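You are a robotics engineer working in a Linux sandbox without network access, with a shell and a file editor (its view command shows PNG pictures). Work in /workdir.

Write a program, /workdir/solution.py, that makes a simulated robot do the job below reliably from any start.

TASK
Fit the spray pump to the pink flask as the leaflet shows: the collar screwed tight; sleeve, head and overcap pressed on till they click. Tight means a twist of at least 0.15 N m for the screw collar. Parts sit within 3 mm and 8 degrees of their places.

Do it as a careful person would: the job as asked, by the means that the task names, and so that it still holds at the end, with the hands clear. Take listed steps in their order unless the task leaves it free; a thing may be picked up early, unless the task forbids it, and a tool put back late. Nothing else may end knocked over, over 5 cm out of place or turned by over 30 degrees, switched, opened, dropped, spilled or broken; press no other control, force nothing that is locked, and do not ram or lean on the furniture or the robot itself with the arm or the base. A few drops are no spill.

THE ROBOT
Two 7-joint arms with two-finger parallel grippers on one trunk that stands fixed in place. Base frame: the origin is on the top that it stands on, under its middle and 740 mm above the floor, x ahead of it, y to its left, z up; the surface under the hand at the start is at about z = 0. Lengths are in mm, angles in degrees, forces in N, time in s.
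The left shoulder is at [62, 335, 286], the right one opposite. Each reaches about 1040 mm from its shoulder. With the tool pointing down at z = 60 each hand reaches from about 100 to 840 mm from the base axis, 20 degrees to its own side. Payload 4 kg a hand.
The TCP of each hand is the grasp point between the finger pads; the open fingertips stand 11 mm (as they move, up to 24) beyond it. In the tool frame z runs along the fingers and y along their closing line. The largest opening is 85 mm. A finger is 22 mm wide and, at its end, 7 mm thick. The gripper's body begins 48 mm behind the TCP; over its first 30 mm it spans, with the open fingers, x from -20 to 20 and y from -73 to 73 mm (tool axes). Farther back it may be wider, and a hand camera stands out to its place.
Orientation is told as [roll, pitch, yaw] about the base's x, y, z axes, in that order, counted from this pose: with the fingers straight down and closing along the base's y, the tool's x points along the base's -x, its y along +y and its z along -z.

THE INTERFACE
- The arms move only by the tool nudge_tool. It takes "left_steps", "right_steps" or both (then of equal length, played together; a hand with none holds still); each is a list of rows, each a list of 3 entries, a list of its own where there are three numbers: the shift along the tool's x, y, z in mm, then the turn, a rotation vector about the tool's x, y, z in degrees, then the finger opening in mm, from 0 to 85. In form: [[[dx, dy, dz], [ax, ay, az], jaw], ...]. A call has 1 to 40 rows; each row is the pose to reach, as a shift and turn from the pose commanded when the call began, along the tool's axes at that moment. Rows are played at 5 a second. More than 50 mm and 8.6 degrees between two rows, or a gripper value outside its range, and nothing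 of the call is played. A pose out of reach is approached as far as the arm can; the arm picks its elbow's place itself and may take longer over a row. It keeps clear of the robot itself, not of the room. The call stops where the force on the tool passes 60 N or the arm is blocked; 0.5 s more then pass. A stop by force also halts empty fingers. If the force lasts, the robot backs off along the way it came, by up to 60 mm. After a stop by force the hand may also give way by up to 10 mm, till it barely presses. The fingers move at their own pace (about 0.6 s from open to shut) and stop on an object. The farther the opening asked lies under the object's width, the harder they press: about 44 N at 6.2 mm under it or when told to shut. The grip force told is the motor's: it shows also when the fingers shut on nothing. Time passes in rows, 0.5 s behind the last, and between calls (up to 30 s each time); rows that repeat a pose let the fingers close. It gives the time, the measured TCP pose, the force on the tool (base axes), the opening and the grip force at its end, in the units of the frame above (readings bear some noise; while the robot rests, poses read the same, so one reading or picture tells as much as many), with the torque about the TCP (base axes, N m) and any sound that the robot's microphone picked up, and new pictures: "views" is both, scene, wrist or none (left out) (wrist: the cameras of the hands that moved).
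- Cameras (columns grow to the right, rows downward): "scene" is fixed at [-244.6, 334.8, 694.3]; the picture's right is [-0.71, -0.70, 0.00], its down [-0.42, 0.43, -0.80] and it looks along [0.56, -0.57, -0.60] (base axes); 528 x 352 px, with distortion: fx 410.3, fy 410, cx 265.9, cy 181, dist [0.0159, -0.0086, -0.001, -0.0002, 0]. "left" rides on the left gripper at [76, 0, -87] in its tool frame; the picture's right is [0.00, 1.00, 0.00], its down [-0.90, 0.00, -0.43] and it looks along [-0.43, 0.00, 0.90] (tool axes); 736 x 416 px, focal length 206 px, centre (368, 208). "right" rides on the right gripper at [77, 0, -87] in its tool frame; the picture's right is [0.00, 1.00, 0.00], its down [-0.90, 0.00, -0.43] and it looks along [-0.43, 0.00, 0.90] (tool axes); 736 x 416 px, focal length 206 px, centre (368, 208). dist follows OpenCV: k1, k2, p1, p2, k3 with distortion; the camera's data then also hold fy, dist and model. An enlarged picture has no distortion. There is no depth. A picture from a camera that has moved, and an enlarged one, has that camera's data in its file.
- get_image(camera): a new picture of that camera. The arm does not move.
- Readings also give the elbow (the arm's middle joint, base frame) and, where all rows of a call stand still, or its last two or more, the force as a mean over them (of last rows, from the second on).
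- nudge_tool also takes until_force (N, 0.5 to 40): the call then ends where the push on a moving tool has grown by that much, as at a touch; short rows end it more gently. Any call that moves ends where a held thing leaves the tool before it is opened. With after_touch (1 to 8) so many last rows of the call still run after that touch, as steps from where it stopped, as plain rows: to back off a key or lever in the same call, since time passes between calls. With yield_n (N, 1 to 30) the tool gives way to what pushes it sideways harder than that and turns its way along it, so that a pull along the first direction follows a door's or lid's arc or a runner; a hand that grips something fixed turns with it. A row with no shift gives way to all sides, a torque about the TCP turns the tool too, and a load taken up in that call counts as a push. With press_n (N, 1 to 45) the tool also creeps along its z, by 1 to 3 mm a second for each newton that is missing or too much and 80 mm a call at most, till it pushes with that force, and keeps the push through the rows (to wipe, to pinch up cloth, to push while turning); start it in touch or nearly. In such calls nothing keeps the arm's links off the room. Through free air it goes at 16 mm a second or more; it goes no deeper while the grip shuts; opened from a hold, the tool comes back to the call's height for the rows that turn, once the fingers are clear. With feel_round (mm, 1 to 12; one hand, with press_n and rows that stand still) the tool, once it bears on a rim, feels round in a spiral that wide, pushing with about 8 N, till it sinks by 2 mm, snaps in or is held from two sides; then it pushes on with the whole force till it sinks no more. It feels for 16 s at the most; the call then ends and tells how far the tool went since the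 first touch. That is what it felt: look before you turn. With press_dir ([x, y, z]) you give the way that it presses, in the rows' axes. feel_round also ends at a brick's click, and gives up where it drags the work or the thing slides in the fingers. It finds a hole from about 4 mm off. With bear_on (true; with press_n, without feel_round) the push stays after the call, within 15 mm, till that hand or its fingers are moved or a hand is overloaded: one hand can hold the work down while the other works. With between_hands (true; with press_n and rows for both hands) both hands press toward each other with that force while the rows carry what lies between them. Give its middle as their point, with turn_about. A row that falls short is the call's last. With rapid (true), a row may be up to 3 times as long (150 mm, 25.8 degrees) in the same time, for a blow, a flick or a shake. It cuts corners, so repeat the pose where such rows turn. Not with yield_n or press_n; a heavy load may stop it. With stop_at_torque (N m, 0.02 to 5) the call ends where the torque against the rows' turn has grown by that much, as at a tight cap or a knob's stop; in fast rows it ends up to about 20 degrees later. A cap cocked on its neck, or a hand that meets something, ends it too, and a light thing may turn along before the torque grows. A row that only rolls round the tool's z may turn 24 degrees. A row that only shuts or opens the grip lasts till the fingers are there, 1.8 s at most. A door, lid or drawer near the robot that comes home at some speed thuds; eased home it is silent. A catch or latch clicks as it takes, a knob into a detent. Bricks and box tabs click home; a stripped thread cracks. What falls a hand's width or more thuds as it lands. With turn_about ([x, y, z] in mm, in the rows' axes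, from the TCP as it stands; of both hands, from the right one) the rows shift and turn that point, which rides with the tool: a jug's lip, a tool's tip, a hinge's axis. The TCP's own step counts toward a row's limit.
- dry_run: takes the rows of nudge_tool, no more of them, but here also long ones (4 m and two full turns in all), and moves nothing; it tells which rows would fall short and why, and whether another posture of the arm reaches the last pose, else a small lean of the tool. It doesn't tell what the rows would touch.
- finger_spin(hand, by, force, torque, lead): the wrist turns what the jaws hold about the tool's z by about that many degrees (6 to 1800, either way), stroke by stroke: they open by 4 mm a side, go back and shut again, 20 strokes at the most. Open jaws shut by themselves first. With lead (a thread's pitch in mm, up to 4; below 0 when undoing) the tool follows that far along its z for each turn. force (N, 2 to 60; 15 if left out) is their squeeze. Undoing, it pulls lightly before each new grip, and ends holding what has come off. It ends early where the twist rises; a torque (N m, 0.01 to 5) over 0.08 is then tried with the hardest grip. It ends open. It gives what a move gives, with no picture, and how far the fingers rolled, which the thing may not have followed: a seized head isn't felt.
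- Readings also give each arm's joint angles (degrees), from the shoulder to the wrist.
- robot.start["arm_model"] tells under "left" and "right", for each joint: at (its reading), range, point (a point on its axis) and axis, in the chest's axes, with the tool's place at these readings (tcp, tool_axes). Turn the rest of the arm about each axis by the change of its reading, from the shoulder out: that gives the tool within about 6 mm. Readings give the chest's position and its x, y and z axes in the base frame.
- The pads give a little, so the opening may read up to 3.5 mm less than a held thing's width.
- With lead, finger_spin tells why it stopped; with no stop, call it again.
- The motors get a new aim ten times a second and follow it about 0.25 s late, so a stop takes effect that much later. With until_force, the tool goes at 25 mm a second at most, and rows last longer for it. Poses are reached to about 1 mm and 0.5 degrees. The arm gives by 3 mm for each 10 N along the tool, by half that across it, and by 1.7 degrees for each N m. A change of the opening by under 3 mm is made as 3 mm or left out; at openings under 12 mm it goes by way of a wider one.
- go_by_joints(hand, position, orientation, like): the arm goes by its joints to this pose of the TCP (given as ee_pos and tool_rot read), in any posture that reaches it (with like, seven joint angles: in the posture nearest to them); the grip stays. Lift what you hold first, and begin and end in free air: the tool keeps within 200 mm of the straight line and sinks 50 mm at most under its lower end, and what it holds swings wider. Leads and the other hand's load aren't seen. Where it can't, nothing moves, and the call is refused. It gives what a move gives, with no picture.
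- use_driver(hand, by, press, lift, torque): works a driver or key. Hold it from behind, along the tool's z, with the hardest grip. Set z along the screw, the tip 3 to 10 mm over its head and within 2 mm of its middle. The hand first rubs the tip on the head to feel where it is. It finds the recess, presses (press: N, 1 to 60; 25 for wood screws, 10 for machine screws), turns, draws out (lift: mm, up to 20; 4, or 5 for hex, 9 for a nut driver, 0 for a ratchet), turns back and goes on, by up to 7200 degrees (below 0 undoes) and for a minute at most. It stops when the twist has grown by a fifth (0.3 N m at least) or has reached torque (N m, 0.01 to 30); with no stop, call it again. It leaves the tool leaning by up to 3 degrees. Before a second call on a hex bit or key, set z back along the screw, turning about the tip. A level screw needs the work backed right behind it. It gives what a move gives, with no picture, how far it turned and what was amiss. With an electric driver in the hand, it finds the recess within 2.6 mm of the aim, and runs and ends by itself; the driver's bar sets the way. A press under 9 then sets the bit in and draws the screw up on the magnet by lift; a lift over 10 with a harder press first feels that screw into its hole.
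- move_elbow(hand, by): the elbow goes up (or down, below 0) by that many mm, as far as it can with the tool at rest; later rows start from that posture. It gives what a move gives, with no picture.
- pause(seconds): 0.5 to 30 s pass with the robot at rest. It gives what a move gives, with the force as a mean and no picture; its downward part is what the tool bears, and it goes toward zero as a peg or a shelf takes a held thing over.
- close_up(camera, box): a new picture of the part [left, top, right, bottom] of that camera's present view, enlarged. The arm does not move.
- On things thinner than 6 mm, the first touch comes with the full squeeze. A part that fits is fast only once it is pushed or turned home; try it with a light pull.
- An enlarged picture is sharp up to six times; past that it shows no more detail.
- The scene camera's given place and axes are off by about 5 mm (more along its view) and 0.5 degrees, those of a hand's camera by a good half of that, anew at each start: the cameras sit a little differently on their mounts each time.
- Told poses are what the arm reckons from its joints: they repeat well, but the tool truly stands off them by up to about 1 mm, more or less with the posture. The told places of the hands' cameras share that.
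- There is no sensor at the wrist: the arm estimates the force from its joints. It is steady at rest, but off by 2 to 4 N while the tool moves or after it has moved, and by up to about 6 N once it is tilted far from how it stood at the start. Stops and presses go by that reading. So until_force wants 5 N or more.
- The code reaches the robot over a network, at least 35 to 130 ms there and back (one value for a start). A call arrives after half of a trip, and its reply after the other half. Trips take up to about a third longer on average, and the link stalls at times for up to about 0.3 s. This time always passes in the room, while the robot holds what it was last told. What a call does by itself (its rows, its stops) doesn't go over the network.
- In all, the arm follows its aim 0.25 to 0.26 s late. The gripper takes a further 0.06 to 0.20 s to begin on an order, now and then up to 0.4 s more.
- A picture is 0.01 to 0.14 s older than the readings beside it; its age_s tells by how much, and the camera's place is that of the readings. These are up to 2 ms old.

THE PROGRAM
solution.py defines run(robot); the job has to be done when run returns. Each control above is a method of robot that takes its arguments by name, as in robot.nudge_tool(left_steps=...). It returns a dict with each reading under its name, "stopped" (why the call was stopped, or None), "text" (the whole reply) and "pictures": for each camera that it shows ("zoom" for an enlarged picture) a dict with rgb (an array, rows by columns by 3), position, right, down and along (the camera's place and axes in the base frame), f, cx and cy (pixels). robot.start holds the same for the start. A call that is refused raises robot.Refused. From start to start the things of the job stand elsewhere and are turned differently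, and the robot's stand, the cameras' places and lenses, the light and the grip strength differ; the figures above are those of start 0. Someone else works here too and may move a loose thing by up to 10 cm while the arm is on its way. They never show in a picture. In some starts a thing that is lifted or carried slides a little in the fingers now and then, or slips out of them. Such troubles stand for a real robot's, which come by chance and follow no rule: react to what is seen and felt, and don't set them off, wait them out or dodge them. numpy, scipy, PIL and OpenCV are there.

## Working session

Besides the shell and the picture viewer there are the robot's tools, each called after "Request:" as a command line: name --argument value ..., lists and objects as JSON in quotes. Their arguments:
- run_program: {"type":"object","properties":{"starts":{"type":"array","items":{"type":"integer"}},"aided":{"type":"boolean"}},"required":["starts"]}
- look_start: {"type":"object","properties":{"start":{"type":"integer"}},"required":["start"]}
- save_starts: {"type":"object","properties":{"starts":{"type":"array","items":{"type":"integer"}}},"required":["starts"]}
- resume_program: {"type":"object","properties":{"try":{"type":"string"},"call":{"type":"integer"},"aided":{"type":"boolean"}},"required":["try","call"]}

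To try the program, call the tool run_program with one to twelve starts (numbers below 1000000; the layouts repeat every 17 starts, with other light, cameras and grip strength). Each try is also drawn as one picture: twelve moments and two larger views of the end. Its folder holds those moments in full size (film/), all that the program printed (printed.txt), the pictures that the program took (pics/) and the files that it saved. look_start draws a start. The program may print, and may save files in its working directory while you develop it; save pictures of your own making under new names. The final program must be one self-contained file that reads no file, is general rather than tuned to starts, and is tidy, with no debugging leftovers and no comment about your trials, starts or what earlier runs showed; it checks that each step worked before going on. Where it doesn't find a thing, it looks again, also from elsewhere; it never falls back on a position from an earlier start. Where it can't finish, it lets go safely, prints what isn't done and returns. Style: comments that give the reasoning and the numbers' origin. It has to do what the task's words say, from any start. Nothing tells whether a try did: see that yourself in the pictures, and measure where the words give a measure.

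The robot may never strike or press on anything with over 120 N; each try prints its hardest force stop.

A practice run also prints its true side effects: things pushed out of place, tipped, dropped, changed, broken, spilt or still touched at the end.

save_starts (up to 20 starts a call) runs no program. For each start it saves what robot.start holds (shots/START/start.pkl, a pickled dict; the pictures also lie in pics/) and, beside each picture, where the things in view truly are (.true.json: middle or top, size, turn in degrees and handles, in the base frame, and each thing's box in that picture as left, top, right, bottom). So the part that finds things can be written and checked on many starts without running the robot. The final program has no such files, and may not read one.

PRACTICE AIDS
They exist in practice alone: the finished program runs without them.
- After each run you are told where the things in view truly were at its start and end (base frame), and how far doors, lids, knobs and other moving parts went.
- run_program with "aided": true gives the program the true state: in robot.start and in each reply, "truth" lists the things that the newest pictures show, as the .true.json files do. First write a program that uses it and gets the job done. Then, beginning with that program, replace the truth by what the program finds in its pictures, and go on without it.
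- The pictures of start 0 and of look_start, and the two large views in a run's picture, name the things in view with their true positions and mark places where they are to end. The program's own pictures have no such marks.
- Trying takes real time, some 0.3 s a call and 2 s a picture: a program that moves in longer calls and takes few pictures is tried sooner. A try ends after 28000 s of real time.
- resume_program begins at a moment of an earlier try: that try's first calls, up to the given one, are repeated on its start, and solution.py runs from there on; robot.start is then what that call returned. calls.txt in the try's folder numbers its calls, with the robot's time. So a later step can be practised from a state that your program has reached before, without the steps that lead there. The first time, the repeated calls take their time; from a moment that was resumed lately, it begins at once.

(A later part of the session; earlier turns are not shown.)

```bash
cd /workdir && cat src/00_head.py src/10_solids.py src/20_things.py
```

```text
"""Fit the spray pump to the pink flask, in the order of the leaflet."""

import copy
import heapq
import itertools
from collections import namedtuple
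from contextlib import suppress

import cv2
import numpy as np
from scipy.ndimage import map_coordinates
from scipy.optimize import least_squares, minimize
from scipy.spatial.transform import Rotation


class Trouble(Exception):
    """A step did not come out as planned."""


class Missing(Exception):
    """A thing can't be found, so that trying again is no use."""


# ---------------------------------------------------------------------------
# Solids
# ---------------------------------------------------------------------------

UP = np.array([0.0, 0.0, 1.0])


def unit(v):
    v = np.asarray(v, float)
    return v / (np.linalg.norm(v, axis=-1, keepdims=True) + 1e-12)


def turn(axis, degrees):
    """Rotation matrix about an axis."""
    return Rotation.from_rotvec(unit(axis) * degrees, degrees=True).as_matrix()


def angle(a, b):
    return float(np.degrees(np.arccos(np.clip(unit(a) @ unit(b), -1, 1))))


def heading(degrees, elevation=0.0):
    a, e = np.radians(degrees), np.radians(elevation)
    return np.array([np.cos(a) * np.cos(e), np.sin(a) * np.cos(e), np.sin(e)])


def azimuth(v):
    return float(np.degrees(np.arctan2(v[1], v[0])))


def wrap(degrees):
    return (degrees + 180.0) % 360.0 - 180.0


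def swing(a, b):
    """The least rotation that takes direction a to direction b."""
    n = np.cross(a, b)
    if np.linalg.norm(n) < 1e-9:
        n = frame_about(a)[:, 0]
    return turn(n, angle(a, b))


def frame_about(z):
    """Some right-handed frame (columns) whose third axis is z."""
    x = unit(np.cross(UP if abs(z[2]) < 0.9 else [0.0, 1.0, 0.0], z))
    return np.column_stack([x, np.cross(z, x), z])


class Box:
    """A block, given by its least and greatest corner in a frame of its own."""

    def __init__(self, low, high, origin=(0, 0, 0), axes=np.eye(3)):
        low, high = np.array(low, float), np.array(high, float)
        self.axes = axes
        self.half = np.abs(high - low) / 2
        self.centre = np.asarray(origin, float) + axes @ (low + high) / 2
        extent = np.abs(axes) @ self.half
        self.least, self.most = self.centre - extent, self.centre + extent
        self.size = 2 * np.linalg.norm(self.half)

    def moved(self, origin, axes):
        return Box(-self.half, self.half, origin + axes @ self.centre, axes @ self.axes)

    def carry(self, points, other):
        """Where points on it go when it takes the other's place."""
        return other.centre + (points - self.centre) @ self.axes @ other.axes.T

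    def corners(self):
        signs = np.array(list(itertools.product((-1, 1), repeat=3)))
        return self.centre + (signs * self.half) @ self.axes.T

    def surface(self, spacing):
        counts = np.ceil(2 * self.half / spacing).astype(int) + 1
        lattice = np.stack(np.meshgrid(*(np.linspace(-1, 1, n) for n in counts)), -1).reshape(-1, 3)
        return self.centre + (lattice[np.abs(lattice).max(1) == 1] * self.half) @ self.axes.T

    def distance(self, points):
        q = np.abs((points - self.centre) @ self.axes) - self.half
        return np.linalg.norm(np.maximum(q, 0), axis=-1) + np.minimum(q.max(-1), 0)

    def blocks(self, points, ends):
        """Which of the lines from the points to the ends pass through it."""
        o = (points - self.centre) @ self.axes
        d = (ends - points) @ self.axes + 1e-12
        t0, t1 = (-self.half - o) / d, (self.half - o) / d
        enter, leave = np.minimum(t0, t1).max(-1), np.maximum(t0, t1).min(-1)
        return (enter < leave) & (leave > 0) & (enter < 1)

    def edges(self, eye, spacing):
        """The edges that face the eye: points, tangents, outward directions and weights."""
        e, basis, rows = (eye - self.centre) @ self.axes, np.eye(3), []
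        for k, a, b in itertools.product(range(3), (-1, 1), (-1, 1)):
            sides = np.array([a * basis[k - 1], b * basis[k - 2]])
            facing = (sides @ e > np.abs(sides) @ self.half).sum()
            if facing:
                for t in np.arange(spacing / 2 - self.half[k], self.half[k], spacing):
                    rows.append([*(sides.sum(0) * self.half + t * basis[k]), *basis[k],
                                 *sides.sum(0), 1 / facing])
        rows = np.reshape(rows, (-1, 10))
        points, tangents, outward = (rows[:, i:i + 3] @ self.axes.T for i in (0, 3, 6))
        return points + self.centre, tangents, outward, rows[:, 9]


class Shape:
    """A turned solid.

    The profile is a closed line of (radius, height, weight) that runs up the
    outside and down the inside. The weight tells how plainly the ring at that
    corner shows where it is no outline.
    """

    # How wide (mm) pixels may be for its edges to show apart.
    detail = 0.35

    def __init__(self, profile):
        profile = np.array(profile, float)
        self.start, self.weight = profile[:, :2], profile[:, 2]
        self.end = np.roll(self.start, -1, axis=0)
        along = unit(self.end - self.start)
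        self.normal = np.column_stack([along[:, 1], -along[:, 0]])
        self.radius = self.start[:, 0].max()
        self.low, self.high = self.start[:, 1].min(), self.start[:, 1].max()
        self.squat = 2.5 * self.radius > self.high - self.low
        self.outer = (self.normal[:, 0] > 0.3) & (self.start[:, 0] + self.end[:, 0] > 0)
        # The area of its side view, and that area's middle height.
        (r0, h0), (r1, h1) = self.start[self.outer].T, self.end[self.outer].T
        strips = (r0 + r1) * (h1 - h0)
        self.area, self.middle = strips.sum(), strips @ (h0 + h1) / 2 / strips.sum()

    def radius_at(self, height):
        return self.start[self.outer & (self.start[:, 1] <= height), 0][-1]


class Coil(Shape):
    """A spring. Its turn about its axis isn't kept, since sliding it by up to half
    a pitch does as much."""

    detail = 0.14

    def __init__(self, radius, height, pitch, wire):
        super().__init__([(0, 0, 0), (radius, 0, 0), (radius, height, 0), (0, height, 0)])
        self.pitch, self.wire = pitch, wire

    def edges(self, eye, spacing):
        """Both sides of the wire, as rows of point, tangent, outward direction and weight."""
        r, rise = self.radius - self.wire / 2, self.pitch / (2 * np.pi)
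        h = np.arange(self.wire / 2, self.high - self.wire / 2, abs(rise) * spacing / r)
        c, s = np.cos(h / rise), np.sin(h / rise)
        points, tangents = np.column_stack([r * c, r * s, h]), unit(np.column_stack([-r * s, r * c, rise + 0 * h]))
        across = unit(np.cross(tangents, eye - points))
        # The far turns show only through the gaps of the near ones.
        weight = np.where(c * eye[0] + s * eye[1] > 0, 0.5, 0.25)
        return np.concatenate([np.column_stack([points + side * self.wire / 2 * across, tangents, side * across, weight])
                               for side in (1, -1)])


class Piece:
    """A turned solid at a place: foot is its height 0, axis points to its top."""

    def __init__(self, shape, foot, axis=UP):
        self.shape, self.foot, self.axis = shape, np.array(foot, float), unit(axis)
        ends = np.array([self.at(shape.low), self.at(shape.high)])
        extent = shape.radius * np.sqrt(np.maximum(1 - self.axis ** 2, 0))
        self.least, self.most = ends.min(0) - extent, ends.max(0) + extent
        self.size = np.hypot(2 * shape.radius, shape.high - shape.low)

    def at(self, height):
        return self.foot + height * self.axis

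    @property
    def centre(self):
        return self.at(self.shape.middle)

    @property
    def tilt(self):
        return angle(self.axis, UP)

    def moved(self, origin, axes):
        return Piece(self.shape, origin + axes @ self.foot, axes @ self.axis)

    def shifted(self, by):
        return Piece(self.shape, self.foot + by, self.axis)

    def flipped(self):
        return Piece(self.shape, self.at(self.shape.high), -self.axis)

    def carry(self, points, other):
        return other.foot + (points - self.foot) @ swing(self.axis, other.axis).T

    def seen_from(self, origin, axes):
        return Piece(self.shape, axes.T @ (self.foot - origin), axes.T @ self.axis)

    def rings(self, count=12):
        """Points round each corner of the profile."""
        a = np.arange(count) * 2 * np.pi / count
        ring = np.column_stack([np.cos(a), np.sin(a), 0 * a]) @ frame_about(self.axis).T
        return np.concatenate([self.at(h) + r * ring for r, h in self.shape.start if r > 0])

    def distance(self, points):
        """Distance to its outside, taken as a stack of cylinders."""
        h = (points - self.foot) @ self.axis
        r = np.sqrt(np.maximum(((points - self.foot) ** 2).sum(-1) - h * h, 0))
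        best = np.full(h.shape, np.inf)
        shape = self.shape
        for (r0, h0), (r1, h1) in zip(shape.start[shape.outer], shape.end[shape.outer]):
            dr, dh = r - max(r0, r1), np.maximum(h0 - h, h - h1)
            outside = np.hypot(np.maximum(dr, 0), np.maximum(dh, 0))
            best = np.minimum(best, outside + np.minimum(np.maximum(dr, dh), 0))
        return best

    def blocks(self, points, ends):
        """Which of the lines from the points to the ends meet its surface."""
        axes = frame_about(self.axis)
        o, d = (points - self.foot) @ axes, (ends - points) @ axes + 1e-12
        oo, od, dd = [(u[:, :2] * v[:, :2]).sum(1)[:, None] for u, v in ((o, o), (o, d), (d, d))]
        oz, dz = o[:, 2:], d[:, 2:]
        (r0, h0), (r1, h1) = self.shape.start.T, self.shape.end.T
        flat = h0 == h1
        t = (h0[flat] - oz) / dz
        r = np.sqrt(np.maximum(oo + 2 * t * od + t * t * dd, 0))
        hit = ((t > 0) & (t < 1) & ((r - r0[flat]) * (r - r1[flat]) < 0)).any(1)
        # On a cone the radius is linear in the height, which makes a quadratic in t.
        r0, h0, r1, h1 = (v[~flat & (r0 + r1 > 0)] for v in (r0, h0, r1, h1))
        slope = (r1 - r0) / (h1 - h0)
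        k0, k1 = r0 + slope * (oz - h0), slope * dz
        a, b, c = dd - k1 * k1 + 1e-12, od - k0 * k1, oo - k0 * k0
        real = b * b > a * c
        root = np.sqrt(np.where(real, b * b - a * c, 0))
        for t in ((-b - root) / a, (-b + root) / a):
            h = oz + t * dz
            hit |= (real & (t > 0) & (t < 1) & ((h - h0) * (h - h1) < 0)).any(1)
        return hit

    def edges(self, eye, spacing):
        """As for a box: the rings at the profile's corners, and the side lines."""
        shape, axes = self.shape, frame_about(self.axis)
        e = (eye - self.foot) @ axes
        if isinstance(shape, Coil):
            rows = shape.edges(e, spacing)
            return self.foot + rows[:, :3] @ axes.T, rows[:, 3:6] @ axes.T, rows[:, 6:9] @ axes.T, rows[:, 9]
        toward, reach = np.arctan2(e[1], e[0]), np.hypot(e[0], e[1]) + 1e-9
        rows = []
        corner_normal = unit(shape.normal + np.roll(shape.normal, 1, axis=0))
        for (r, h), (nr, nh), weight in zip(shape.start, corner_normal, shape.weight):
            if r > 0:
                n = max(10, int(2 * np.pi * r / spacing))
                a = toward + (np.arange(n) + 0.5) * 2 * np.pi / n
                c, s, one = np.cos(a), np.sin(a), np.ones(n)
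                rows.append(np.column_stack([r * c, r * s, h * one, -s, c, 0 * one,
                                             nr * c, nr * s, nh * one, weight * one]))
        for i in np.flatnonzero(shape.outer):
            (r0, h0), (r1, h1), (nr, nh) = shape.start[i], shape.end[i], shape.normal[i]
            # A cone's side lines are where its surface lies edge-on to the eye.
            cos = (r0 - nh / nr * (e[2] - h0)) / reach
            n = int(np.hypot(r1 - r0, h1 - h0) / spacing)
            if abs(cos) < 1 and n:
                k, one = (np.arange(n) + 0.5) / n, np.ones(n)
                r, h = r0 + k * (r1 - r0), h0 + k * (h1 - h0)
                for a in (toward - np.arccos(cos), toward + np.arccos(cos)):
                    c, s = np.cos(a) * one, np.sin(a) * one
                    rows.append(np.column_stack([r * c, r * s, h, -nh * c, -nh * s, nr * one,
                                                 nr * c, nr * s, nh * one, 0.7 * one]))
        rows = np.concatenate(rows)
        points, tangents, outward = (rows[:, i:i + 3] @ axes.T for i in (0, 3, 6))
        points += self.foot
        lifted = points + 0.05 * outward
        keep = ~self.blocks(lifted, eye)
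        lifted = lifted[keep]
        outline = ~self.blocks(lifted, 2 * lifted - eye)
        weight = np.where(outline, 1.0, rows[keep, 9])
        used = weight > 0
        return points[keep][used], tangents[keep][used], outward[keep][used], weight[used]


# ---------------------------------------------------------------------------
# The things of the job, as measured in enlarged pictures
# ---------------------------------------------------------------------------

class Part:
    """A part of the pump. Heights on the part count from its foot.

    entry:   its foot's height over the flask's rim where the close fit begins
    let_go:  that height where it is let go
    seat:    that height when it is home
    bands:   from and to which height the pads can take it, the best first
    free:    how much of its foot the fingers must leave free, to put it on
    """

    def __init__(self, name, colour, profile, entry, let_go, seat, bands, free):
        self.name, self.colour, self.shape = name, colour, Shape(profile)
        self.entry, self.let_go, self.seat, self.bands, self.free = entry, let_go, seat, bands, free


SEAL = Part("seal", "red",
            [(6.6, 0, 1), (7.3, 0.8, 0), (7.3, 8, 0), (11, 8, 0.3), (11, 10, 0.4),
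             (6.3, 10, 0.3), (5.3, 9, 0.7), (5.3, 0, 1)],
            entry=0, let_go=-3.5, seat=-8, bands=[(8, 10), (0.8, 8)], free=4.5)
BODY = Part("pump body", "white",
            [(0, 0, 0), (1.1, 0, 0), (1.8, 2, 0), (1.8, 60, 0), (2.8, 60, 0), (5, 65, 0), (5, 90, 0),
             (10.6, 90, 0.5), (10.6, 92, 0.5), (4.8, 92, 0.7), (3.7, 90.6, 0.6), (3.7, 66, 0), (0, 66, 0)],
            entry=-58, let_go=-84, seat=-88, bands=[(90, 92), (65, 90)], free=66)
SPRING = Part("spring", "grey", [(0, 0, 0), (3.1, 0, 0), (3.1, 18, 0), (0, 18, 0)],
              entry=4, let_go=-3.5, seat=-22, bands=[(0, 18)], free=9)
PISTON = Part("piston", "blue",
              [(0, 0, 0), (2.6, 0, 0), (3.45, 1, 0), (3.45, 6, 0.3), (2, 8, 0), (2, 27, 0),
               (1.2, 28, 0.2), (0, 28, 0)],
              entry=4, let_go=-3.6, seat=-4, bands=[(8, 27)], free=14)
COLLAR = Part("collar", "black",
              [(12, 0, 0.5), (13.65, 0, 0.5), (13.65, 20, 0.5), (7, 20, 0.4), (7, 25, 0.7),
               (2.65, 25, 0.8), (2.65, 17, 0.5), (12, 17, 0)],
              entry=7, let_go=-6, seat=-13, bands=[(0, 20)], free=4)
SLEEVE = Part("sleeve", "gold",
              [(14.2, 0, 0.7), (15.85, 0, 0.7), (15.85, 21.7, 0.2), (15.1, 22.5, 0.6),
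               (7.85, 22.5, 0.9), (7.85, 20.5, 0.7), (14.2, 20.5, 0)],
              entry=7, let_go=-11, seat=-13, bands=[(0, 21.7)], free=5)
HEAD = Part("head", "white",
            [(3.3, 0, 1), (6.5, 0, 0.5), (6.5, 13, 0.5), (5.5, 14, 0.5), (0, 14, 0),
             (0, 8, 0), (2.3, 8, 0), (2.3, 1, 0)],
            entry=24, let_go=15, seat=16, bands=[(0, 13)], free=2)
OVERCAP = Part("overcap", "crimson",
               [(16.5, 0, 0.7), (18.6, 0, 0.7), (18.6, 39.5, 0.5), (17.1, 41, 0.5), (0, 41, 0),
                (0, 39, 0), (16.5, 39, 0)],
               entry=10, let_go=-2, seat=-4, bands=[(0, 39.5)], free=5)
# Against the table the spring is found as a solid; against the fingers only its wire tells it.
WIRE = Coil(3.05, 18, 2.17, 0.65)
PARTS = (SEAL, BODY, SPRING, PISTON, COLLAR, SLEEVE, HEAD, OVERCAP)

# The flask's neck, with the rim at height 0, and the rim's height over the table.
NECK = Shape([(7.5, -15, 0), (11.2, -15, 0), (11.2, -0.6, 0), (10.6, 0, 0.4), (8.1, 0, 0.3), (7.5, -0.6, 1)])
RIM = 108.0


class Fixture:
    """A larger thing, as boxes that stand on the table with their length along x.

    faces:   the boxes that it is known by, with their colours
    rest:    further boxes that the hands have to keep off
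    floors:  how high the floors of its sockets lie
    """

    def __init__(self, name, faces, rest=(), floors=()):
        self.name, self.faces, self.floors = name, faces, floors
        self.boxes = [box for box, _ in faces] + list(rest)

    def stood(self, x, y, yaw):
        return [box.moved(np.array([x, y, 0.0]), turn(UP, yaw)) for box in self.boxes]


# The flask in its stand, which is bolted down by a tab at each end.
FLASK = Fixture("flask", [(Box((-25, -18, 36), (25, 18, 93)), "pink"), (Box((-45, -36, 0), (45, 36, 36)), "wood")],
                [Box((-67, -11, 0), (67, 11, 3)), Box((-61, -5, 0), (61, 5, 6))])
PUMP_HOLDER = Fixture("pump holder", [(Box((-92, -28, 0), (92, 28, 20)), "wood"),
                                      (Box((-92, -28, 20), (-46, 28, 82)), "wood")], floors=(8, 16))
CLOSURE_HOLDER = Fixture("closure holder", [(Box((-100, -28, 0), (100, 28, 12)), "wood")],
                         [Box((-87, -14.5, 12), (87, 14.5, 17))])
HOLDERS = (PUMP_HOLDER, CLOSURE_HOLDER)
# An A3 board that leans back, toward +y, with bare table before it. It is placed by colour
# alone, so the hands keep off a wider board, as well as off its foot and its prop.
LEAN = (0, -96, 0), turn((1, 0, 0), 62)
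LEAFLET = Fixture("leaflet", [(Box((-210, 0, -2), (210, 299, 0), *LEAN), "print"),
                              (Box((-210, -140, -1), (210, -100, 0)), "table")],
                  [Box((-250, 0, -8), (250, 310, 0), *LEAN), Box((-230, -96, 0), (230, 105, 6)),
                   Box((-230, 0, 0), (230, 105, 170))])
TABLE = Box((-2000, -2000, -100), (2000, 2000, 0))
# The flask stands amid a table of 1500 x 850, and a wall may stand at its far edge or its ends.
WALLS = Fixture("walls", [], [Box((-900, 420, 0), (900, 520, 1500)), Box((-845, -430, 0), (-745, 520, 1500)),
                              Box((745, -430, 0), (845, 520, 1500))])
# The robot's post, its plate, and the feet of the arms.
TRUNK = [Box((-35, -35, 0), (35, 35, 1200)), Box((-70, -70, 0), (70, 70, 25)),
         Box((10, 280, 0), (110, 380, 200)), Box((10, -380, 0), (110, -280, 200))]
```

```bash
cd /workdir && cat src/30_sight.py src/35_finding.py
```

```text
# ---------------------------------------------------------------------------
# Fitting solids to pictures
# ---------------------------------------------------------------------------

# The edge response that a wrong fit collects in an ordinary picture.
CHANCE = 0.2


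class View:
    """A picture with its camera; solids are the things known to hide others in it."""

    def __init__(self, rgb, eye, axes, focal, centre, solids=()):
        self.rgb, self.eye, self.axes = rgb, eye, axes
        self.focal, self.centre, self.solids = focal, np.array(centre, float), list(solids)
        self.table, self.cache = None, {}

    @staticmethod
    def of(picture):
        axes = np.column_stack([picture[name] for name in ("right", "down", "along")])
        # The camera's data count from the picture's corner, arrays from a pixel's middle.
        return View(np.asarray(picture["rgb"]), np.array(picture["position"], float), axes,
                    picture["f"], (picture["cx"] - 0.5, picture["cy"] - 0.5))

    def but(self, **changes):
        view = copy.copy(self)
        view.__dict__.update(changes)
        return view

    def corrected(self, error):
        """With the camera shifted (mm) and turned (degrees) along its own axes."""
        spin = Rotation.from_rotvec(error[3:], degrees=True).as_matrix()
        return self.but(eye=self.eye + self.axes @ error[:3], axes=self.axes @ spin)

    def behind(self, solids):
        return self.but(solids=self.solids + list(solids))

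    def repainted(self, rgb):
        return self.but(rgb=rgb, cache={})

    def project(self, points):
        q = (np.asarray(points, float) - self.eye) @ self.axes
        return q[..., :2] / np.maximum(q[..., 2:], 1.0) * self.focal + self.centre

    def ray(self, pixel):
        return unit((np.asarray(pixel) - self.centre) / self.focal @ self.axes[:, :2].T + self.axes[:, 2])

    def on_level(self, pixel, z):
        ray = self.ray(pixel)
        return self.eye + ray * (z - self.eye[2]) / np.minimum(ray[..., 2:], -1e-3)

    def scale(self, point):
        """Pixels to the millimetre at a point."""
        return self.focal / max((point - self.eye) @ self.axes[:, 2], 1.0)

    def holds(self, pixels, border=0):
        size = np.array(self.rgb.shape[1::-1])
        return ((pixels >= border) & (pixels <= size - 1 - border)).all(-1)

    def hidden(self, points):
        out = np.zeros(len(points), bool)
        # The lines end short of the eye, which sits in the camera's own housing.
        ends = self.eye + 25 * unit(points - self.eye)
        for solid in self.solids:
            out |= solid.blocks(points, ends)
        return out

    def shrunk(self, by):
        key = ("shrunk", by)
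        if key not in self.cache:
            h, w = self.rgb.shape[:2]
            whole = self.rgb[:h - h % by, :w - w % by].astype(np.float32)
            self.cache[key] = cv2.resize(whole, (w // by, h // by), interpolation=cv2.INTER_AREA), {}
        rgb, cache = self.cache[key]
        return self.but(rgb=rgb, cache=cache, focal=self.focal / by,
                        centre=(self.centre + 0.5) / by - 0.5)

    def edge_field(self):
        """Per pixel, the cosine and sine of twice the edge's direction, scaled to
        about 1 on any clear edge. A matching edge so counts for a fit, a crossing
        one against it, and clutter for nothing."""
        if "edges" not in self.cache:
            # The square root lifts the edges of dark things.
            image = cv2.GaussianBlur(np.sqrt(self.rgb.astype(np.float32) + 4), (0, 0), 1.0)
            gx, gy = (cv2.Sobel(image, cv2.CV_32F, *d, scale=1 / 8) for d in ((1, 0), (0, 1)))
            xx, yy, xy = (gx * gx).sum(2), (gy * gy).sum(2), (gx * gy).sum(2)
            # Most of a picture is plain, so its median gradient is the grain.
            grain = 6 * np.median(xx + yy) + 0.03 ** 2
            peak = cv2.dilate(xx + yy, np.ones((5, 5), np.uint8)) + grain
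            self.cache["edges"] = np.dstack([(xx - yy) / peak, 2 * xy / peak])
        return self.cache["edges"]


class Trace:
    """The edges of a piece as a view should show them."""

    def __init__(self, view, piece, spacing):
        points, tangents, outward, weight = piece.edges(view.eye, spacing)
        pixels = view.project(points)
        keep = view.holds(pixels, 2) & ~view.hidden(points + 0.3 * outward)
        self.view, self.piece = view, piece
        self.points, self.pixels = points[keep], pixels[keep]
        along = view.project(self.points + 0.1 * tangents[keep]) - self.pixels
        # An edge counts by the length that it shows, in mm.
        shown = np.linalg.norm(along, axis=1) / (0.1 * view.scale(piece.centre))
        self.weight = weight[keep] * np.minimum(shown, 1) * spacing
        self.normals = unit(along[:, ::-1] * [1, -1])
        nx, ny = self.normals.T
        self.doubled = np.column_stack([nx * nx - ny * ny, 2 * nx * ny])

    def response(self, offsets):
        """How well the picture has each edge at these offsets (px) across it."""
        at = (self.pixels[:, None] + offsets[:, None] * self.normals[:, None]).astype(np.float32)
        field = cv2.remap(self.view.edge_field(), at, None, cv2.INTER_LINEAR)
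        return (field * self.doubled[:, None]).sum(2)

    def misses(self, reach):
        """How far off (px) the best edge within reach lies, and how clear it is."""
        offsets = np.arange(-reach - 0.5, reach + 0.6, 0.5)
        response = self.response(offsets)
        best = 1 + np.argmax((response * np.exp(-0.5 * (offsets / reach) ** 2))[:, 1:-1], axis=1)
        before, peak, after = (response[np.arange(len(best)), best + i] for i in (-1, 0, 1))
        between = (after - before) / np.maximum(4 * peak - 2 * before - 2 * after, 1e-3)
        return offsets[best] + 0.5 * np.clip(between, -1, 1), np.maximum(peak, 0)

    def shift_scores(self, reach):
        """The summed response for every shift of the whole trace by up to reach px."""
        field = np.pad(self.view.edge_field(), ((reach, reach), (reach, reach), (0, 0)))
        scores = np.zeros((2 * reach + 1, 2 * reach + 1), np.float32)
        factors = (self.doubled * self.weight[:, None]).astype(np.float32)
        for (u, v), factor in zip(np.rint(self.pixels).astype(int), factors):
            scores += field[v:v + 2 * reach + 1, u:u + 2 * reach + 1] @ factor
        return cv2.GaussianBlur(scores, (0, 0), 0.7)


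def at_scale(view, piece, millimetres):
    """The view, shrunk till a pixel spans about so much at the piece."""
    return view.shrunk(max(1, int(round(view.scale(piece.centre) * millimetres))))


def spacing_for(piece):
    return float(np.clip(piece.size / 35, 0.5, 1.2))


def scores(views, piece, shifts, coarse=0.35, slack=0.0):
    """How well all views together show a piece at each of the shifts. It works on
    pixels that are coarse mm wide, and forgives each view an error of slack mm."""
    total = np.zeros(len(shifts))
    for view in views:
        view = at_scale(view, piece, coarse)
        trace = Trace(view, piece, 1.3 * spacing_for(piece))
        moves = view.project(piece.centre + shifts) - view.project(piece.centre)
        reach = int(np.abs(moves).max()) + 2
        at = (moves + reach).astype(np.float32)[:, None]
        table = trace.shift_scores(reach)
        if slack:
            table = cv2.dilate(table, disc(view, piece.centre, 2 * slack))
        total += np.concatenate([cv2.remap(table, chunk, None, cv2.INTER_LINEAR)[:, 0]
                                 for chunk in np.array_split(at, len(at) // 30000 + 1)])
        total -= CHANCE * trace.weight.sum()
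    return total


def search(views, piece, shifts, coarse=0.35):
    """The piece at the best of the shifts, and its score."""
    total = scores(views, piece, shifts, coarse)
    return piece.shifted(shifts[np.argmax(total)]), total.max()


def refine(scene, spread, start=None, reaches=(0.9, 0.6, 0.4, 0.3, 0.3)):
    """Gauss-Newton fit of some numbers to the edges in the pictures.

    scene(numbers) gives pairs of a view and a piece. The numbers are expected
    at zero, give or take the spread; reaches are in mm.
    """
    spread = np.asarray(spread, float)
    x = np.zeros(len(spread)) if start is None else np.array(start, float)
    for reach in reaches:
        normal, pull = np.diag(spread ** -2), -x * spread ** -2
        varied = [scene(x + 0.01 * step) for step in np.eye(len(x))]
        for i, (view, piece) in enumerate(scene(x)):
            small = at_scale(view, piece, 0.15)
            trace = Trace(small, piece, spacing_for(piece))
            if not len(trace.points):
                continue
            scale = small.scale(piece.centre)
            miss, clear = trace.misses(max(reach * scale, 1.5))
            miss /= scale
            base, slopes = view.project(trace.points), []
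            for other_view, other in (pairs[i] for pairs in varied):
                moved = other_view.project(piece.carry(trace.points, other))
                slopes.append(((moved - base) * trace.normals).sum(1))
            slopes = np.array(slopes).T / (0.01 * view.scale(piece.centre))
            # A millimetre of clear edge is good to about 0.4 mm; strays fade out.
            weight = trace.weight * clear / (1 + (2 * miss / reach) ** 2) / 0.4 ** 2
            normal += slopes.T @ (slopes * weight[:, None])
            pull += slopes.T @ (miss * weight)
        x += np.linalg.solve(normal, pull)
    return x


def support(views, piece):
    """The share of a piece's edges that the views show, and a score for comparing
    poses, in which an edge that is missing counts against."""
    found = expected = 0.0
    for view in views:
        small = at_scale(view, piece, 0.2)
        trace = Trace(small, piece, spacing_for(piece))
        if len(trace.points):
            slack = max(0.2 * small.scale(piece.centre), 0.8)
            found += trace.weight @ trace.response(np.linspace(-slack, slack, 5)).max(1)
            expected += trace.weight.sum()
    return found / max(expected, 8.0), found - 1.5 * CHANCE * expected


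def nudged(piece, x, axes=np.eye(3)):
    """The piece, shifted by x[:3] along the axes, and tipped about its middle: by x[3]
    about the third axis, as far as that lies across it, and by x[4] the other way."""
    across = np.cross(piece.axis, axes[:, 2])
    across = unit(across) if np.linalg.norm(across) > 1e-3 else axes[:, 0]
    tip = x[3] * np.cross(across, piece.axis) + x[4] * across
    axis = Rotation.from_rotvec(tip, degrees=True).apply(piece.axis)
    return Piece(piece.shape, piece.centre + axes @ x[:3] - piece.shape.middle * axis, axis)


def grid(*spans, step):
    ranges = [np.linspace(-span, span, 2 * int(span / step) + 1) * (span >= step) for span in spans]
    return np.stack(np.meshgrid(*ranges), -1).reshape(-1, len(spans))


# ---------------------------------------------------------------------------
# Telling things by colour and shape
# ---------------------------------------------------------------------------

# Ranges of log(red / green), log(blue / green) and log(brightness), each less
# that of the teal table. That takes out the light and the camera's colour cast.
COLOURS = {
    "table": ((-0.3, 0.16), (-0.12, 0.12), (-3, 3)),
    "wood": ((0.47, 0.8), (-0.5, -0.2), (-3, 3)),
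    "pink": ((0.58, 1.2), (0.02, 0.4), (-3, 3)),
    "crimson": ((0.75, 3), (0.08, 2), (-3, 3)),
    "red": ((0.85, 2), (-0.4, -0.04), (-3, 3)),
    "gold": ((-0.2, 1.1), (-3, -0.52), (-3, 3)),
    "blue": ((-0.5, 0.3), (0.2, 1), (-3, 3)),
    "white": ((0.2, 0.5), (-0.15, 0.13), (0.1, 3)),
    "black": ((0.2, 0.5), (-0.1, 0.13), (-3, 0.1)),
    "grey": ((0.16, 0.5), (-0.12, 0.13), (-3, 3)),
}
# The colourless ones, ranked by how easily they are mistaken.
PALE = {"black": 1, "white": 2, "grey": 3}


def tints(rgb):
    logs = np.log(cv2.GaussianBlur(rgb.astype(np.float32), (0, 0), 0.8) + 6)
    return np.dstack([logs[..., 0] - logs[..., 1], logs[..., 2] - logs[..., 1], logs.max(2)])


def table_tint(rgb):
    """The table's tint in a picture, or None if it shows too little of it."""
    tint = tints(rgb)
    teal = (tint[..., 0] < -0.18) & (np.abs(tint[..., 1]) < 0.2)
    return np.median(tint[teal], axis=0) if teal.mean() > 0.1 else None


def coloured(view, colour):
    if "tints" not in view.cache:
        view.cache["tints"] = tints(view.rgb) - view.table
    low, high = np.array(COLOURS[colour]).T
    return ((view.cache["tints"] > low) & (view.cache["tints"] < high)).all(2)


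def disc(view, point, millimetres):
    size = 2 * max(int(round(millimetres * view.scale(point) / 2)), 1) + 1
    return cv2.getStructuringElement(cv2.MORPH_ELLIPSE, (size, size))


def sampled(view, image, points):
    """An image's values where the points fall, and which of them fall on it."""
    pixels = view.project(points)
    inside = view.holds(pixels) & ((points - view.eye) @ view.axes[:, 2] > 1)
    values = np.zeros(len(points))
    values[inside] = map_coordinates(image.astype(np.float32, copy=False), pixels[inside].T[::-1], order=1)
    return values, inside


def evidence(view, colour):
    """Per pixel: 1 for the colour, -1 for bare table, and a little against for the rest."""
    if colour not in view.cache:
        if colour == "print":
            # Walls and floor are as white as the leaflet, but have no pink drawings.
            paper, ink = coloured(view, "white"), coloured(view, "pink")
            drawn = ink & (cv2.blur(paper.astype(np.float32), (25, 25)) > 0.3)
            near = cv2.distanceTransform((~drawn).astype(np.uint8), cv2.DIST_L2, 3) < 0.25 * view.focal
            mask = near & ~coloured(view, "table") & ~coloured(view, "wood")
        else:
            mask = coloured(view, colour)
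        marks = np.where(mask, 1, np.where(coloured(view, "table"), -1, -0.2))
        view.cache[colour] = cv2.GaussianBlur(marks.astype(np.float32), (0, 0), 1.5)
    return view.cache[colour]


def agreement(views, colour, points):
    """For each point, the mean evidence for a colour in the views that have it in the picture."""
    values, seen = np.sum([sampled(view, evidence(view, colour), points) for view in views], axis=0)
    return values / (seen + 0.3)


def place_fixture(fixture, views, area, taken=(), facing=None):
    """Where a fixture stands within an area of points (x, y), as (x, y, yaw), and how
    well that agrees with the views. It can't stand inside solids that are taken, and
    its front, toward -y, may have to face a point."""
    def merit(places, spacing):
        c, s = np.cos(np.radians(places[:, 2:])), np.sin(np.radians(places[:, 2:]))
        total = []
        for box, colour in fixture.faces:
            x, y, z = box.surface(spacing).T
            points = np.stack([places[:, :1] + c * x - s * y, places[:, 1:2] + s * x + c * y, 0 * c + z], -1)
            flat = points.reshape(-1, 3)
            value = agreement(views, colour, flat)
            for solid in taken:
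                value[solid.distance(flat) < 0] = -1
            total.append(value.reshape(len(places), -1).mean(1))
        return np.mean(total, axis=0)

    box, colour = fixture.faces[0]
    middles = agreement(views, colour, np.column_stack([area, np.full(len(area), box.centre[2])]))
    seeds = area[np.argsort(-middles)[:max(int((middles > 0.3).sum()), 1)]]
    places = np.array([(*seed, yaw) for seed in seeds for yaw in range(0, 360, 10)], float)
    if facing is not None:
        bearing = np.degrees(np.arctan2(*(places[:, :2] - facing[:2]).T[::-1]))
        places = places[np.abs(wrap(places[:, 2] + 90 - bearing)) < 70]
    size = box.half.max()
    rough, fits = merit(places, size / 2), []
    for _ in range(4):
        start = places[np.argmax(rough)]
        fit = minimize(lambda place: -merit(place[None], size / 6)[0], start, method="Nelder-Mead",
                       options=dict(initial_simplex=start + np.vstack([np.zeros(3), np.diag([6, 6, 4])]),
                                    xatol=0.2, fatol=1e-3))
        fits.append((-fit.fun, tuple(fit.x)))
        # The next start is a different answer, such as the same place turned end for end.
        rough[(np.linalg.norm(places[:, :2] - start[:2], axis=1) < size / 2)
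              & (np.abs(wrap(places[:, 2] - start[2])) < 45)] = -9
    score, place = max(fits)
    return np.array(place), score


def refine_fixture(fixture, views, place, off=5.0):
    """The place of a fixture to about half a millimetre, by the edges of its wooden blocks.
    It may be off by so many mm to begin with."""
    def scene(x):
        boxes = fixture.stood(*(place + x))
        return [(view.behind(other for other in boxes if other is not box), box)
                for view in views for box, (_, colour) in zip(boxes, fixture.faces) if colour == "wood"]

    return place + refine(scene, [off, off, off / 2], reaches=np.geomspace(1.2 * off, 0.9, 6))


def calibrate(views, rim):
    """A camera's error on its mount and the rim's place, from its pictures of the neck;
    None if too few of them agree."""
    seen = []
    for view in views:
        neck, _ = search([view], Piece(NECK, rim), grid(12, 12, 0, step=0.3))
        if support([view], neck)[0] > 0.33:
            seen.append((view, view.project(neck.foot)))
    # The mount is good to about 3 mm and 0.3 degrees, and each centre to 0.3 mm.
    spread = np.array([3, 3, 3, 0.3, 0.3, 0.3, 15, 15])

    def misses(x):
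        return np.array([(view.corrected(x[:6]).project(rim + [*x[6:], 0]) - pixel) / view.scale(rim)
                         for view, pixel in seen])

    while len(seen) >= 4:
        x = least_squares(lambda x: np.append(misses(x) / 0.3, x / spread), np.zeros(8), method="lm").x
        worst = np.linalg.norm(misses(x), axis=1)
        if worst.max() < 1:
            x = refine(lambda x: [(view.corrected(x[:6]), Piece(NECK, rim + [*x[6:], 0])) for view, _ in seen],
                       spread, x)
            return x[:6], rim + [*x[6:], 0]
        del seen[np.argmax(worst)]
    return None
```

```bash
cd /workdir && cat src/37_parts.py src/45_holds.py src/50_bench.py
```

```text
def blobs(view, part, wood):
    """Where the part's colour shows, as pairs of a misfit in size and a point.
    Whatever lies on the view's solids is left out, and wood may bear the part."""
    height, width = view.rgb.shape[:2]
    if "covered" not in view.cache:
        pixels = np.stack(np.meshgrid(np.arange(2, width, 4), np.arange(2, height, 4)), -1)
        covered = view.hidden(view.on_level(pixels.reshape(-1, 2), 1)).reshape(pixels.shape[:2])
        covered = cv2.dilate(covered.astype(np.uint8), np.ones((3, 3), np.uint8))
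        view.cache["covered"] = cv2.resize(covered, (width, height), interpolation=cv2.INTER_NEAREST) > 0
    mask = (coloured(view, part.colour) & ~view.cache["covered"]).astype(np.uint8)
    # Close the gaps between the spring's turns, then wipe out the fringes of edges.
    brush = disc(view, view.on_level((width / 2, height / 2), 0), 2.5)
    mask = cv2.morphologyEx(cv2.morphologyEx(mask, cv2.MORPH_CLOSE, brush), cv2.MORPH_OPEN, brush)
    _, labels, stats, middles = cv2.connectedComponentsWithStats(mask)
    ground = coloured(view, "table") | coloured(view, "wood")
    shape, found = part.shape, []
    for label, (area, pixel) in enumerate(zip(stats[1:, cv2.CC_STAT_AREA], middles[1:]), 1):
        above = min(shape.radius, shape.middle)
        sight = view.on_level(pixel, np.arange(100, above, -1.0)[:, None])
        borne = [box.distance(sight - above * UP) < 0 for box in wood]
        point = sight[np.argmax(np.any(borne + [np.arange(len(sight)) == len(sight) - 1], axis=0))]
        size = area / view.scale(point) ** 2 * (view.ray(pixel) @ view.axes[:, 2])
        misfit = abs(np.log(size / np.sqrt(shape.area * np.pi * shape.radius ** 2)))
        # A part has table or wood all round it. Shade and glare, which have no colour
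        # either, lie against something else.
        near = cv2.dilate((labels == label).astype(np.uint8), brush)
        rim = cv2.dilate(near, brush, iterations=2) > near
        misfit += (4 if part.colour in PALE else 1) * (1 - ground[rim].sum() / (rim.sum() + 1))
        if misfit < 3:
            found.append((misfit, point))
    return found


def sightings(views, parts, wood, within):
    """For each part, the places within a box where it may be, the likeliest first."""
    seen = {part: [(misfit, point) for view in views for misfit, point in blobs(view, part, wood)
                   if within.distance(point) < 0] for part in parts}
    places = {}
    # The plainest parts choose first, and the others are unlikely to lie in the same place.
    for part in sorted(parts, key=lambda part: (PALE.get(part.colour, 0),
                                                min((misfit for misfit, _ in seen[part]), default=0))):
        found = [(misfit + 2 * any(np.linalg.norm((point - spots[0])[:2]) < other.shape.radius + 8
                                   for other, spots in places.items() if spots), point)
                 for misfit, point in seen[part]]
        places[part] = []
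        for _, point in sorted(found, key=lambda entry: entry[0]):
            if all(np.linalg.norm(point - known) > 20 for known in places[part]):
                places[part].append(point)
    return places


def for_fitting(part, view, point):
    """The view to fit a part in. For the spring, its thin wire is made into a solid."""
    if part is not SPRING:
        return view
    image = cv2.GaussianBlur(np.sqrt(view.rgb.astype(np.float32) + 4), (0, 0), 1.0)
    brush = disc(view, point, 2.6)
    thin = cv2.morphologyEx(image, cv2.MORPH_CLOSE, brush) - cv2.morphologyEx(image, cv2.MORPH_OPEN, brush)
    return view.repainted((14 * np.tanh(np.linalg.norm(thin, axis=2, keepdims=True) / 4)) ** 2 * np.ones(3))


def settled(views, piece, tips):
    """A piece that is about right, fitted to the views. tips tells by how many degrees
    it may be off: turned about the vertical, and tipped."""
    reach = max(piece.size / 2 * np.radians(max(tips)), 0.5)
    for reaches in ((reach, 0.7 * reach), (0.7, 0.5, 0.4, 0.3)):
        piece, _ = search(views, piece, grid(2, 2, 2, step=0.3))
        piece = nudged(piece, refine(lambda x: [(view, nudged(piece, x)) for view in views],
                                     [2, 2, 2, *tips], reaches=reaches))
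    return piece


Answer = namedtuple("Answer", "score support piece")


def recognise(part, views, point, levels):
    """How the part lies near a point, with its lowest spot on one of the levels: the
    best answer, and then the one that has it turned end for end."""
    shape = part.shape
    views = [for_fitting(part, view, point) for view in views]
    coarse = float(np.clip(Piece(shape, point).size / 45, 0.35, 0.9))

    def answer(piece, tips):
        piece = settled(views, piece, tips)
        share, score = support(views, piece)
        # A part that stands or lies flat is likelier than one that leans, and the
        # spring's vague outline is little proof of a lean.
        return Answer(score + (0.3 if part is SPRING else 0.12) * abs(score) * (tips[1] < 1), share, piece), tips

    def answers(axes, tips):
        tried = []
        for axis in axes:
            piece = Piece(shape, point - shape.middle * axis, axis)
            for drop in np.array(levels) - piece.rings(24)[:, 2].min():
                tried.append(search(views, piece.shifted(drop * UP), grid(18, 18, 0, step=coarse), coarse))
        return [answer(piece, tips) for piece, _ in sorted(tried, key=lambda entry: -entry[1])[:4]]

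    found = answers([UP, -UP], (0.02, 0.02))
    if max(entry.support for entry, _ in found) < 0.6:
        found += answers([heading(bearing) for bearing in range(0, 360, 8)], (5, 0.02))
        found += answers([heading(bearing, elevation) for elevation in range(-83, 84, 11)
                          for bearing in np.arange(0, 360, 11 / np.cos(np.radians(elevation)))], (6, 6))
    best, tips = max(found, key=lambda entry: entry[0].score)
    flipped, _ = answer(best.piece.flipped(), tips)
    return sorted([best, flipped], key=lambda entry: -entry.score)


def colour_share(part, views, piece):
    """How much of what shows of a piece has the part's colour, or glares."""
    shape, shares = piece.shape, []
    middles = Shape(np.column_stack([(shape.start + shape.end) / 2 + 0.2 * shape.normal, shape.weight]))
    points = Piece(middles, piece.foot, piece.axis).rings(24)
    for view in views:
        mask = coloured(view, part.colour) | (view.rgb.min(2) > 225)
        values, inside = sampled(view, mask, points)
        shares += list(values[inside & ~view.behind([piece]).hidden(points)])
    return np.mean(shares) if shares else 0.0


def fit_in_hand(views, held, tool, stack):
    """Fits a held part and the pieces under it to the same pictures, so that the
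    cameras' errors drop out of the way from the one to the other.

    The first view is the holding hand's own, tool has that hand's axes, and the
    stack ends with the piece that the part goes onto. Gives the held piece, its
    support, and by how much that last piece stands off its place.
    """
    def showing(view, piece, pieces):
        return view.behind(other for other in pieces if other is not piece)

    offsets = []
    for view in views:
        shifts = grid(4, 4, 0, step=0.25) @ view.axes.T
        total = sum(scores([showing(view, piece, stack + [held])], piece, shifts) for piece in stack)
        offsets.append(shifts[np.argmax(total - 1.5 * (shifts ** 2).sum(1))])
    views = [view.but(eye=view.eye + offsets[0] - offset) for view, offset in zip(views, offsets)]

    # Between flat pads it can only slide along them, and tip about their closing line.
    axes = tool[:, [2, 0, 1]]
    slides = grid(14, 10, 1.1, step=max(held.shape.detail, 0.2)) @ axes.T
    tried = []
    for tip in (0, 2, 4, 7, 10, 14, 18, 24, 30, 37, 45):
        for sign in {1, -1 if tip else 1}:
            piece = nudged(held, np.array([0, 0, 0, sign * tip, 0]), axes)
            total = (scores(views[:1], piece, slides, held.shape.detail) - 0.3 * np.linalg.norm(slides, axis=1)
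                     + scores(views[1:], piece, slides, held.shape.detail, slack=0.5))
            tried.append((total.max() - 0.15 * tip - 3 * (tip > 0), piece.shifted(slides[np.argmax(total)])))
    held = max(tried, key=lambda entry: entry[0])[1]

    def scene(x):
        piece = nudged(held, x, axes)
        under = [other.shifted(offsets[0] + x[5:8] + [*x[8:10], 0] * np.array(other is stack[-1]))
                 for other in stack]
        pairs = []
        for view, shift in zip(views, x[10:].reshape(-1, 3)):
            view = view.but(eye=view.eye + shift)
            pairs += [(showing(view, each, [piece] + under), each) for each in [piece] + under]
        return pairs

    spread = [2, 2, 0.5, 1.5, 0.5] + [1, 1, 0.7] + [0.2, 0.2] + [0.2] * 3 + [1] * 3 * (len(views) - 1)
    x = refine(scene, spread, reaches=np.minimum([1.2, 0.9, 0.6, 0.4, 0.3, 0.3], 3.5 * held.shape.detail))
    pairs = scene(x)[::len(stack) + 1]
    piece = pairs[0][1]
    return piece, support([view for view, _ in pairs], piece)[0], offsets[0] + x[5:8] + [*x[8:10], 0]


def nozzle_in(view, piece):
    """How dark the darkest spot at the nozzle's height is on the side of the head
    that faces the camera, from 0 to 1, and its bearing."""
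    piece, _ = search([view], piece, grid(3, 3, 0, step=0.1) @ view.axes.T, coarse=0.15)
    bearings = azimuth(view.eye - piece.foot) + np.arange(-75, 76)
    ring = HEAD.shape.radius * np.array([heading(bearing) for bearing in bearings])
    spot, plain = (np.mean([sampled(view, view.rgb.mean(2), piece.at(h) + ring)[0] for h in heights], axis=0)
                   for heights in ((9.3, 10, 10.7), (6, 7)))
    # The nozzle is 2.6 mm wide, which makes 23 degrees.
    dark = np.convolve(np.clip(1 - spot / (plain + 1), 0, 1), np.hanning(33) / 16, "same")
    return dark.max(), bearings[np.argmax(dark)]


# ---------------------------------------------------------------------------
# Ways to hold a part
# ---------------------------------------------------------------------------

# held is the piece in the tool frame; the pads touch it at width, and must open past span.
Hold = namedtuple("Hold", "cost held width span")


def holds(part, lean, lying, free):
    """The ways to hold a part whose axis leans so many degrees from the fingers'
    line toward the camera, the surest first.

    Once the part is held upright, or lying, it must stand out under the pads by free mm.
    """
    shape, (c, s, _) = part.shape, heading(lean)
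    axis, across = np.array([s, 0, -c]), np.array([c, 0, s])
    down = across * np.sign(s + 1e-9) if lying else -axis
    step = float(np.clip(Piece(shape, UP).size / 25, 0.75, 2))
    found = []
    for rank, (low, high) in enumerate(part.bands):
        width = 2 * shape.radius_at((low + high) / 2)
        tip = fingertip(width)
        # The pad is this core with a rim of 4 mm.
        core, middle = Box((-7, -50, tip - 34), (7, 50, tip - 4)), np.array([0, 0, tip - 7])
        slides = grid(14, 0, 14 + (high - low) / 2, step=step)
        feet = middle + slides[:, :1] * across + (slides[:, 2:] - (low + high) / 2) * axis
        # Slide them all a little, so that one row of them leaves just enough free.
        spare = feet @ down + (Piece(shape, 0 * UP, axis).rings() @ down).max() \
            - (core.corners() @ down).max() - 4 - free
        slack = spare[spare > 0].min(initial=step)
        feet, spare = feet - slack * down, spare - slack
        touching = feet[:, None] + np.linspace(low, high, 21)[:, None] * axis
        inside = 4 - core.distance(touching)
        lengths = (inside > 1).mean(1) * (high - low)
        for i in np.flatnonzero((lengths >= min(high - low, 4)) & (spare > -0.01)):
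            cost = (0.8 * (lean != 0) + 2 * rank + 3 * max(1 - lengths[i] / min(high - low, 11), 0)
                    + 0.5 * max(4.5 - inside[i].max(), 0)
                    + 0.06 * np.linalg.norm(touching[i, inside[i] > 1].mean(0) - middle))
            found.append(Hold(cost, Piece(shape, feet[i], axis), width, 2 * shape.radius))
    return sorted(found, key=lambda hold: hold.cost)


def end_holds(part, sign):
    """A squat part that lies close along a block can still be taken by its ends."""
    shape, axis = part.shape, heading(90 * sign)
    # With the fingertips so high over the table, and the part so far off the pads' middle.
    return [Hold(2 + 0.1 * (lift + abs(x)), Piece(shape, [x, 0, fingertip(shape.high) - shape.radius + lift]
                                                  - shape.high / 2 * axis, axis), shape.high, shape.high)
            for lift, x in ((2, 0), (2, -3), (2, 3), (5, 0), (5, -3), (5, 3))]


def pose_for(held, piece, spin):
    """The tool's pose that brings what it holds onto a piece, spun so far about its
    axis. At no spin the fingers close level, and point down if they hold it by its ends."""
    def frame(axis, closing):
        normal = unit(np.cross(axis, closing))
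        return np.column_stack([axis, normal, np.cross(axis, normal)])

    level = np.cross(UP, piece.axis) if abs(piece.axis[2]) < 0.999 else heading(0)
    across = heading(90) if abs(held.axis[1]) < 0.7 else np.cross(-UP, held.axis)
    axes = frame(piece.axis, turn(piece.axis, spin) @ level) @ frame(held.axis, across).T
    return Pose(piece.foot - axes @ held.foot, axes)


# ---------------------------------------------------------------------------
# Moving about and looking
# ---------------------------------------------------------------------------

def in_the_way(solids, eye, target, radius):
    """Those solids that may hide some of what lies within radius of the target."""
    sight = np.linspace(target, eye, 25)
    slack = np.linalg.norm(eye - target) / 40
    return [solid for solid in solids if solid.distance(sight).min() < radius + slack]


class Bench:
    """Both arms, and what is known to stand on the table."""

    def __init__(self, robot):
        self.robot = robot
        self.arms = Arm(robot, "left"), Arm(robot, "right")
        self.things = {}

    def other(self, arm):
        return self.arms[arm is self.arms[0]]

    def solids(self, without=()):
        return TRUNK + [solid for key, solids in self.things.items() if key not in without for solid in solids]

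    def around(self, arm, without=()):
        """All that an arm has to keep off."""
        other = self.other(arm)
        held = [other.held.moved(*other.pose)] if other.held else []
        return [TABLE] + self.solids(without) + other.solids() + held

    def unfold(self):
        """Brings both arms home with their elbows up, whatever posture they had."""
        for arm in self.arms:
            self.lift(arm)
        waiting = sorted(self.arms, key=lambda arm: -arm.outward * arm.pose.origin[1])
        for arm in waiting * 2:
            if arm.pose.gap_to(arm.home)[0] > 10:
                try:
                    self.rehome(arm)
                except self.robot.Refused:
                    continue

    def lift(self, arm):
        # go_by_joints may sink by 50 mm, and the leaflet is 265 high.
        arm.play(line(arm.pose, arm.over(arm.pose, 400), 40))

    def rehome(self, arm):
        rpy = Rotation.from_matrix(arm.home.axes @ DOWN).as_euler("xyz", degrees=True)
        arm.read(self.robot.go_by_joints(
            hand=arm.side, position=arm.home.origin.tolist(), orientation=rpy.tolist(),
            like=[0, 15, 0, 80, 0, 90, 0]))

    def travel(self, arm, goal, without=(), then=()):
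        """Takes the arm to a pose in free air; False if there is no way, or if it
        could not go on to the poses that are to come then."""
        poses = arm.route(goal, self.around(arm, without))
        if poses is None or not arm.can_follow(poses, then):
            return False
        arm.follow(poses)
        return True

    def rest(self, arm):
        if arm.pose.gap_to(arm.home)[0] > 10:
            if not self.travel(arm, arm.home):
                self.lift(arm)
            # The third joint shows how far the elbow has wandered to the side.
            if arm.pose.gap_to(arm.home)[0] > 10 or abs(arm.joints[2]) > 30:
                self.rehome(arm)

    def view(self, arm, points, margin, without=()):
        """A picture from where the arm is, with what may hide parts of it."""
        view, target = arm.picture(points, margin), points.mean(0)
        solids = self.solids(without) + self.other(arm).solids() + arm.solids()
        return view.behind(in_the_way(solids, view.eye, target, np.ptp(points, axis=0).max() + margin))

    def vantages(self, arm, points, distance, elevations, unlike, without, side):
        """Poses from which the arm's camera sees the points, with their costs.

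        Later elevations in the list cost more, so does a bearing off the side asked
        for, and so does a line of sight within 60 degrees of one from an eye in unlike,
        since it tells little new.
        """
        target, solids, found = points.mean(0), self.solids(without) + self.other(arm).solids(), []
        now = arm.posture(arm.pose)
        for rank, elevation in enumerate(elevations):
            for bearing in (side or 0) + np.arange(0, 360, 30 if elevation < 90 else 360):
                eye = target + distance * heading(bearing, elevation)
                apart = np.array([angle(eye - target, other - target) for other in unlike])
                if (apart < 20).any():
                    continue
                camera = arm.mount.but(eye=eye, solids=in_the_way(solids, eye, target, 40))
                cost = 0.6 * rank + 8 * camera.hidden(points).mean() + np.maximum(60 - apart, 0).sum() / 12
                cost += 0 if side is None else abs(wrap(bearing - side)) / 10
                for lean, yaw in itertools.product((0, 25), range(0, 360, 30)):
                    axes = swing(-UP, heading(bearing + 180, lean - 90)) @ turn(UP, yaw) @ DOWN
                    pose = Pose(eye - axes @ arm.mount.eye, axes)
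                    u, v = arm.camera(pose).project(target)
                    # The fingers fill the picture from row 195 down.
                    if 90 < u < 646 and 65 < v < 150 and arm.strain(pose) < np.inf:
                        way = (np.linalg.norm(pose.origin - arm.pose.origin) / 400
                               + (abs(arm.posture(pose)[2] - now[2]) / 120 if now else 0))
                        found.append((cost + lean / 50 + arm.strain(pose) + way, pose))
        return found

    def look(self, arm, points, margin, distance=200, elevations=(55, 70, 40), unlike=(), without=(), side=None):
        """A picture of the points from the best place that the arm can reach, or None."""
        for reach in (distance, 1.5 * distance):
            options, tries = self.vantages(arm, points, reach, elevations, unlike, without, side), 0
            for _, pose in sorted(options, key=lambda option: option[0]):
                outline = arm.outline(pose, hand_points(arm.jaw)[::5])
                if clearance(outline, self.around(arm)) > 20:
                    if self.travel(arm, pose):
                        return self.view(arm, points, margin, without)
                    tries += 1
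                    if tries == 8:
                        break
        return None

    def looks(self, arm, count, points, margin, views=(), **options):
        """The views so far, and up to so many more from other sides."""
        views = list(views)
        for _ in range(count):
            view = self.look(arm, points, margin, unlike=[view.eye for view in views], **options)
            views += [view] if view else []
        if not views:
            raise Trouble("there is no place to look from")
        return views

    def nearer(self, point):
        """The arm that has the easier reach to a point, with the other one at rest."""
        arm = min(self.arms, key=lambda arm: np.linalg.norm((point - arm.shoulder)[:2]))
        self.rest(self.other(arm))
        return arm
```

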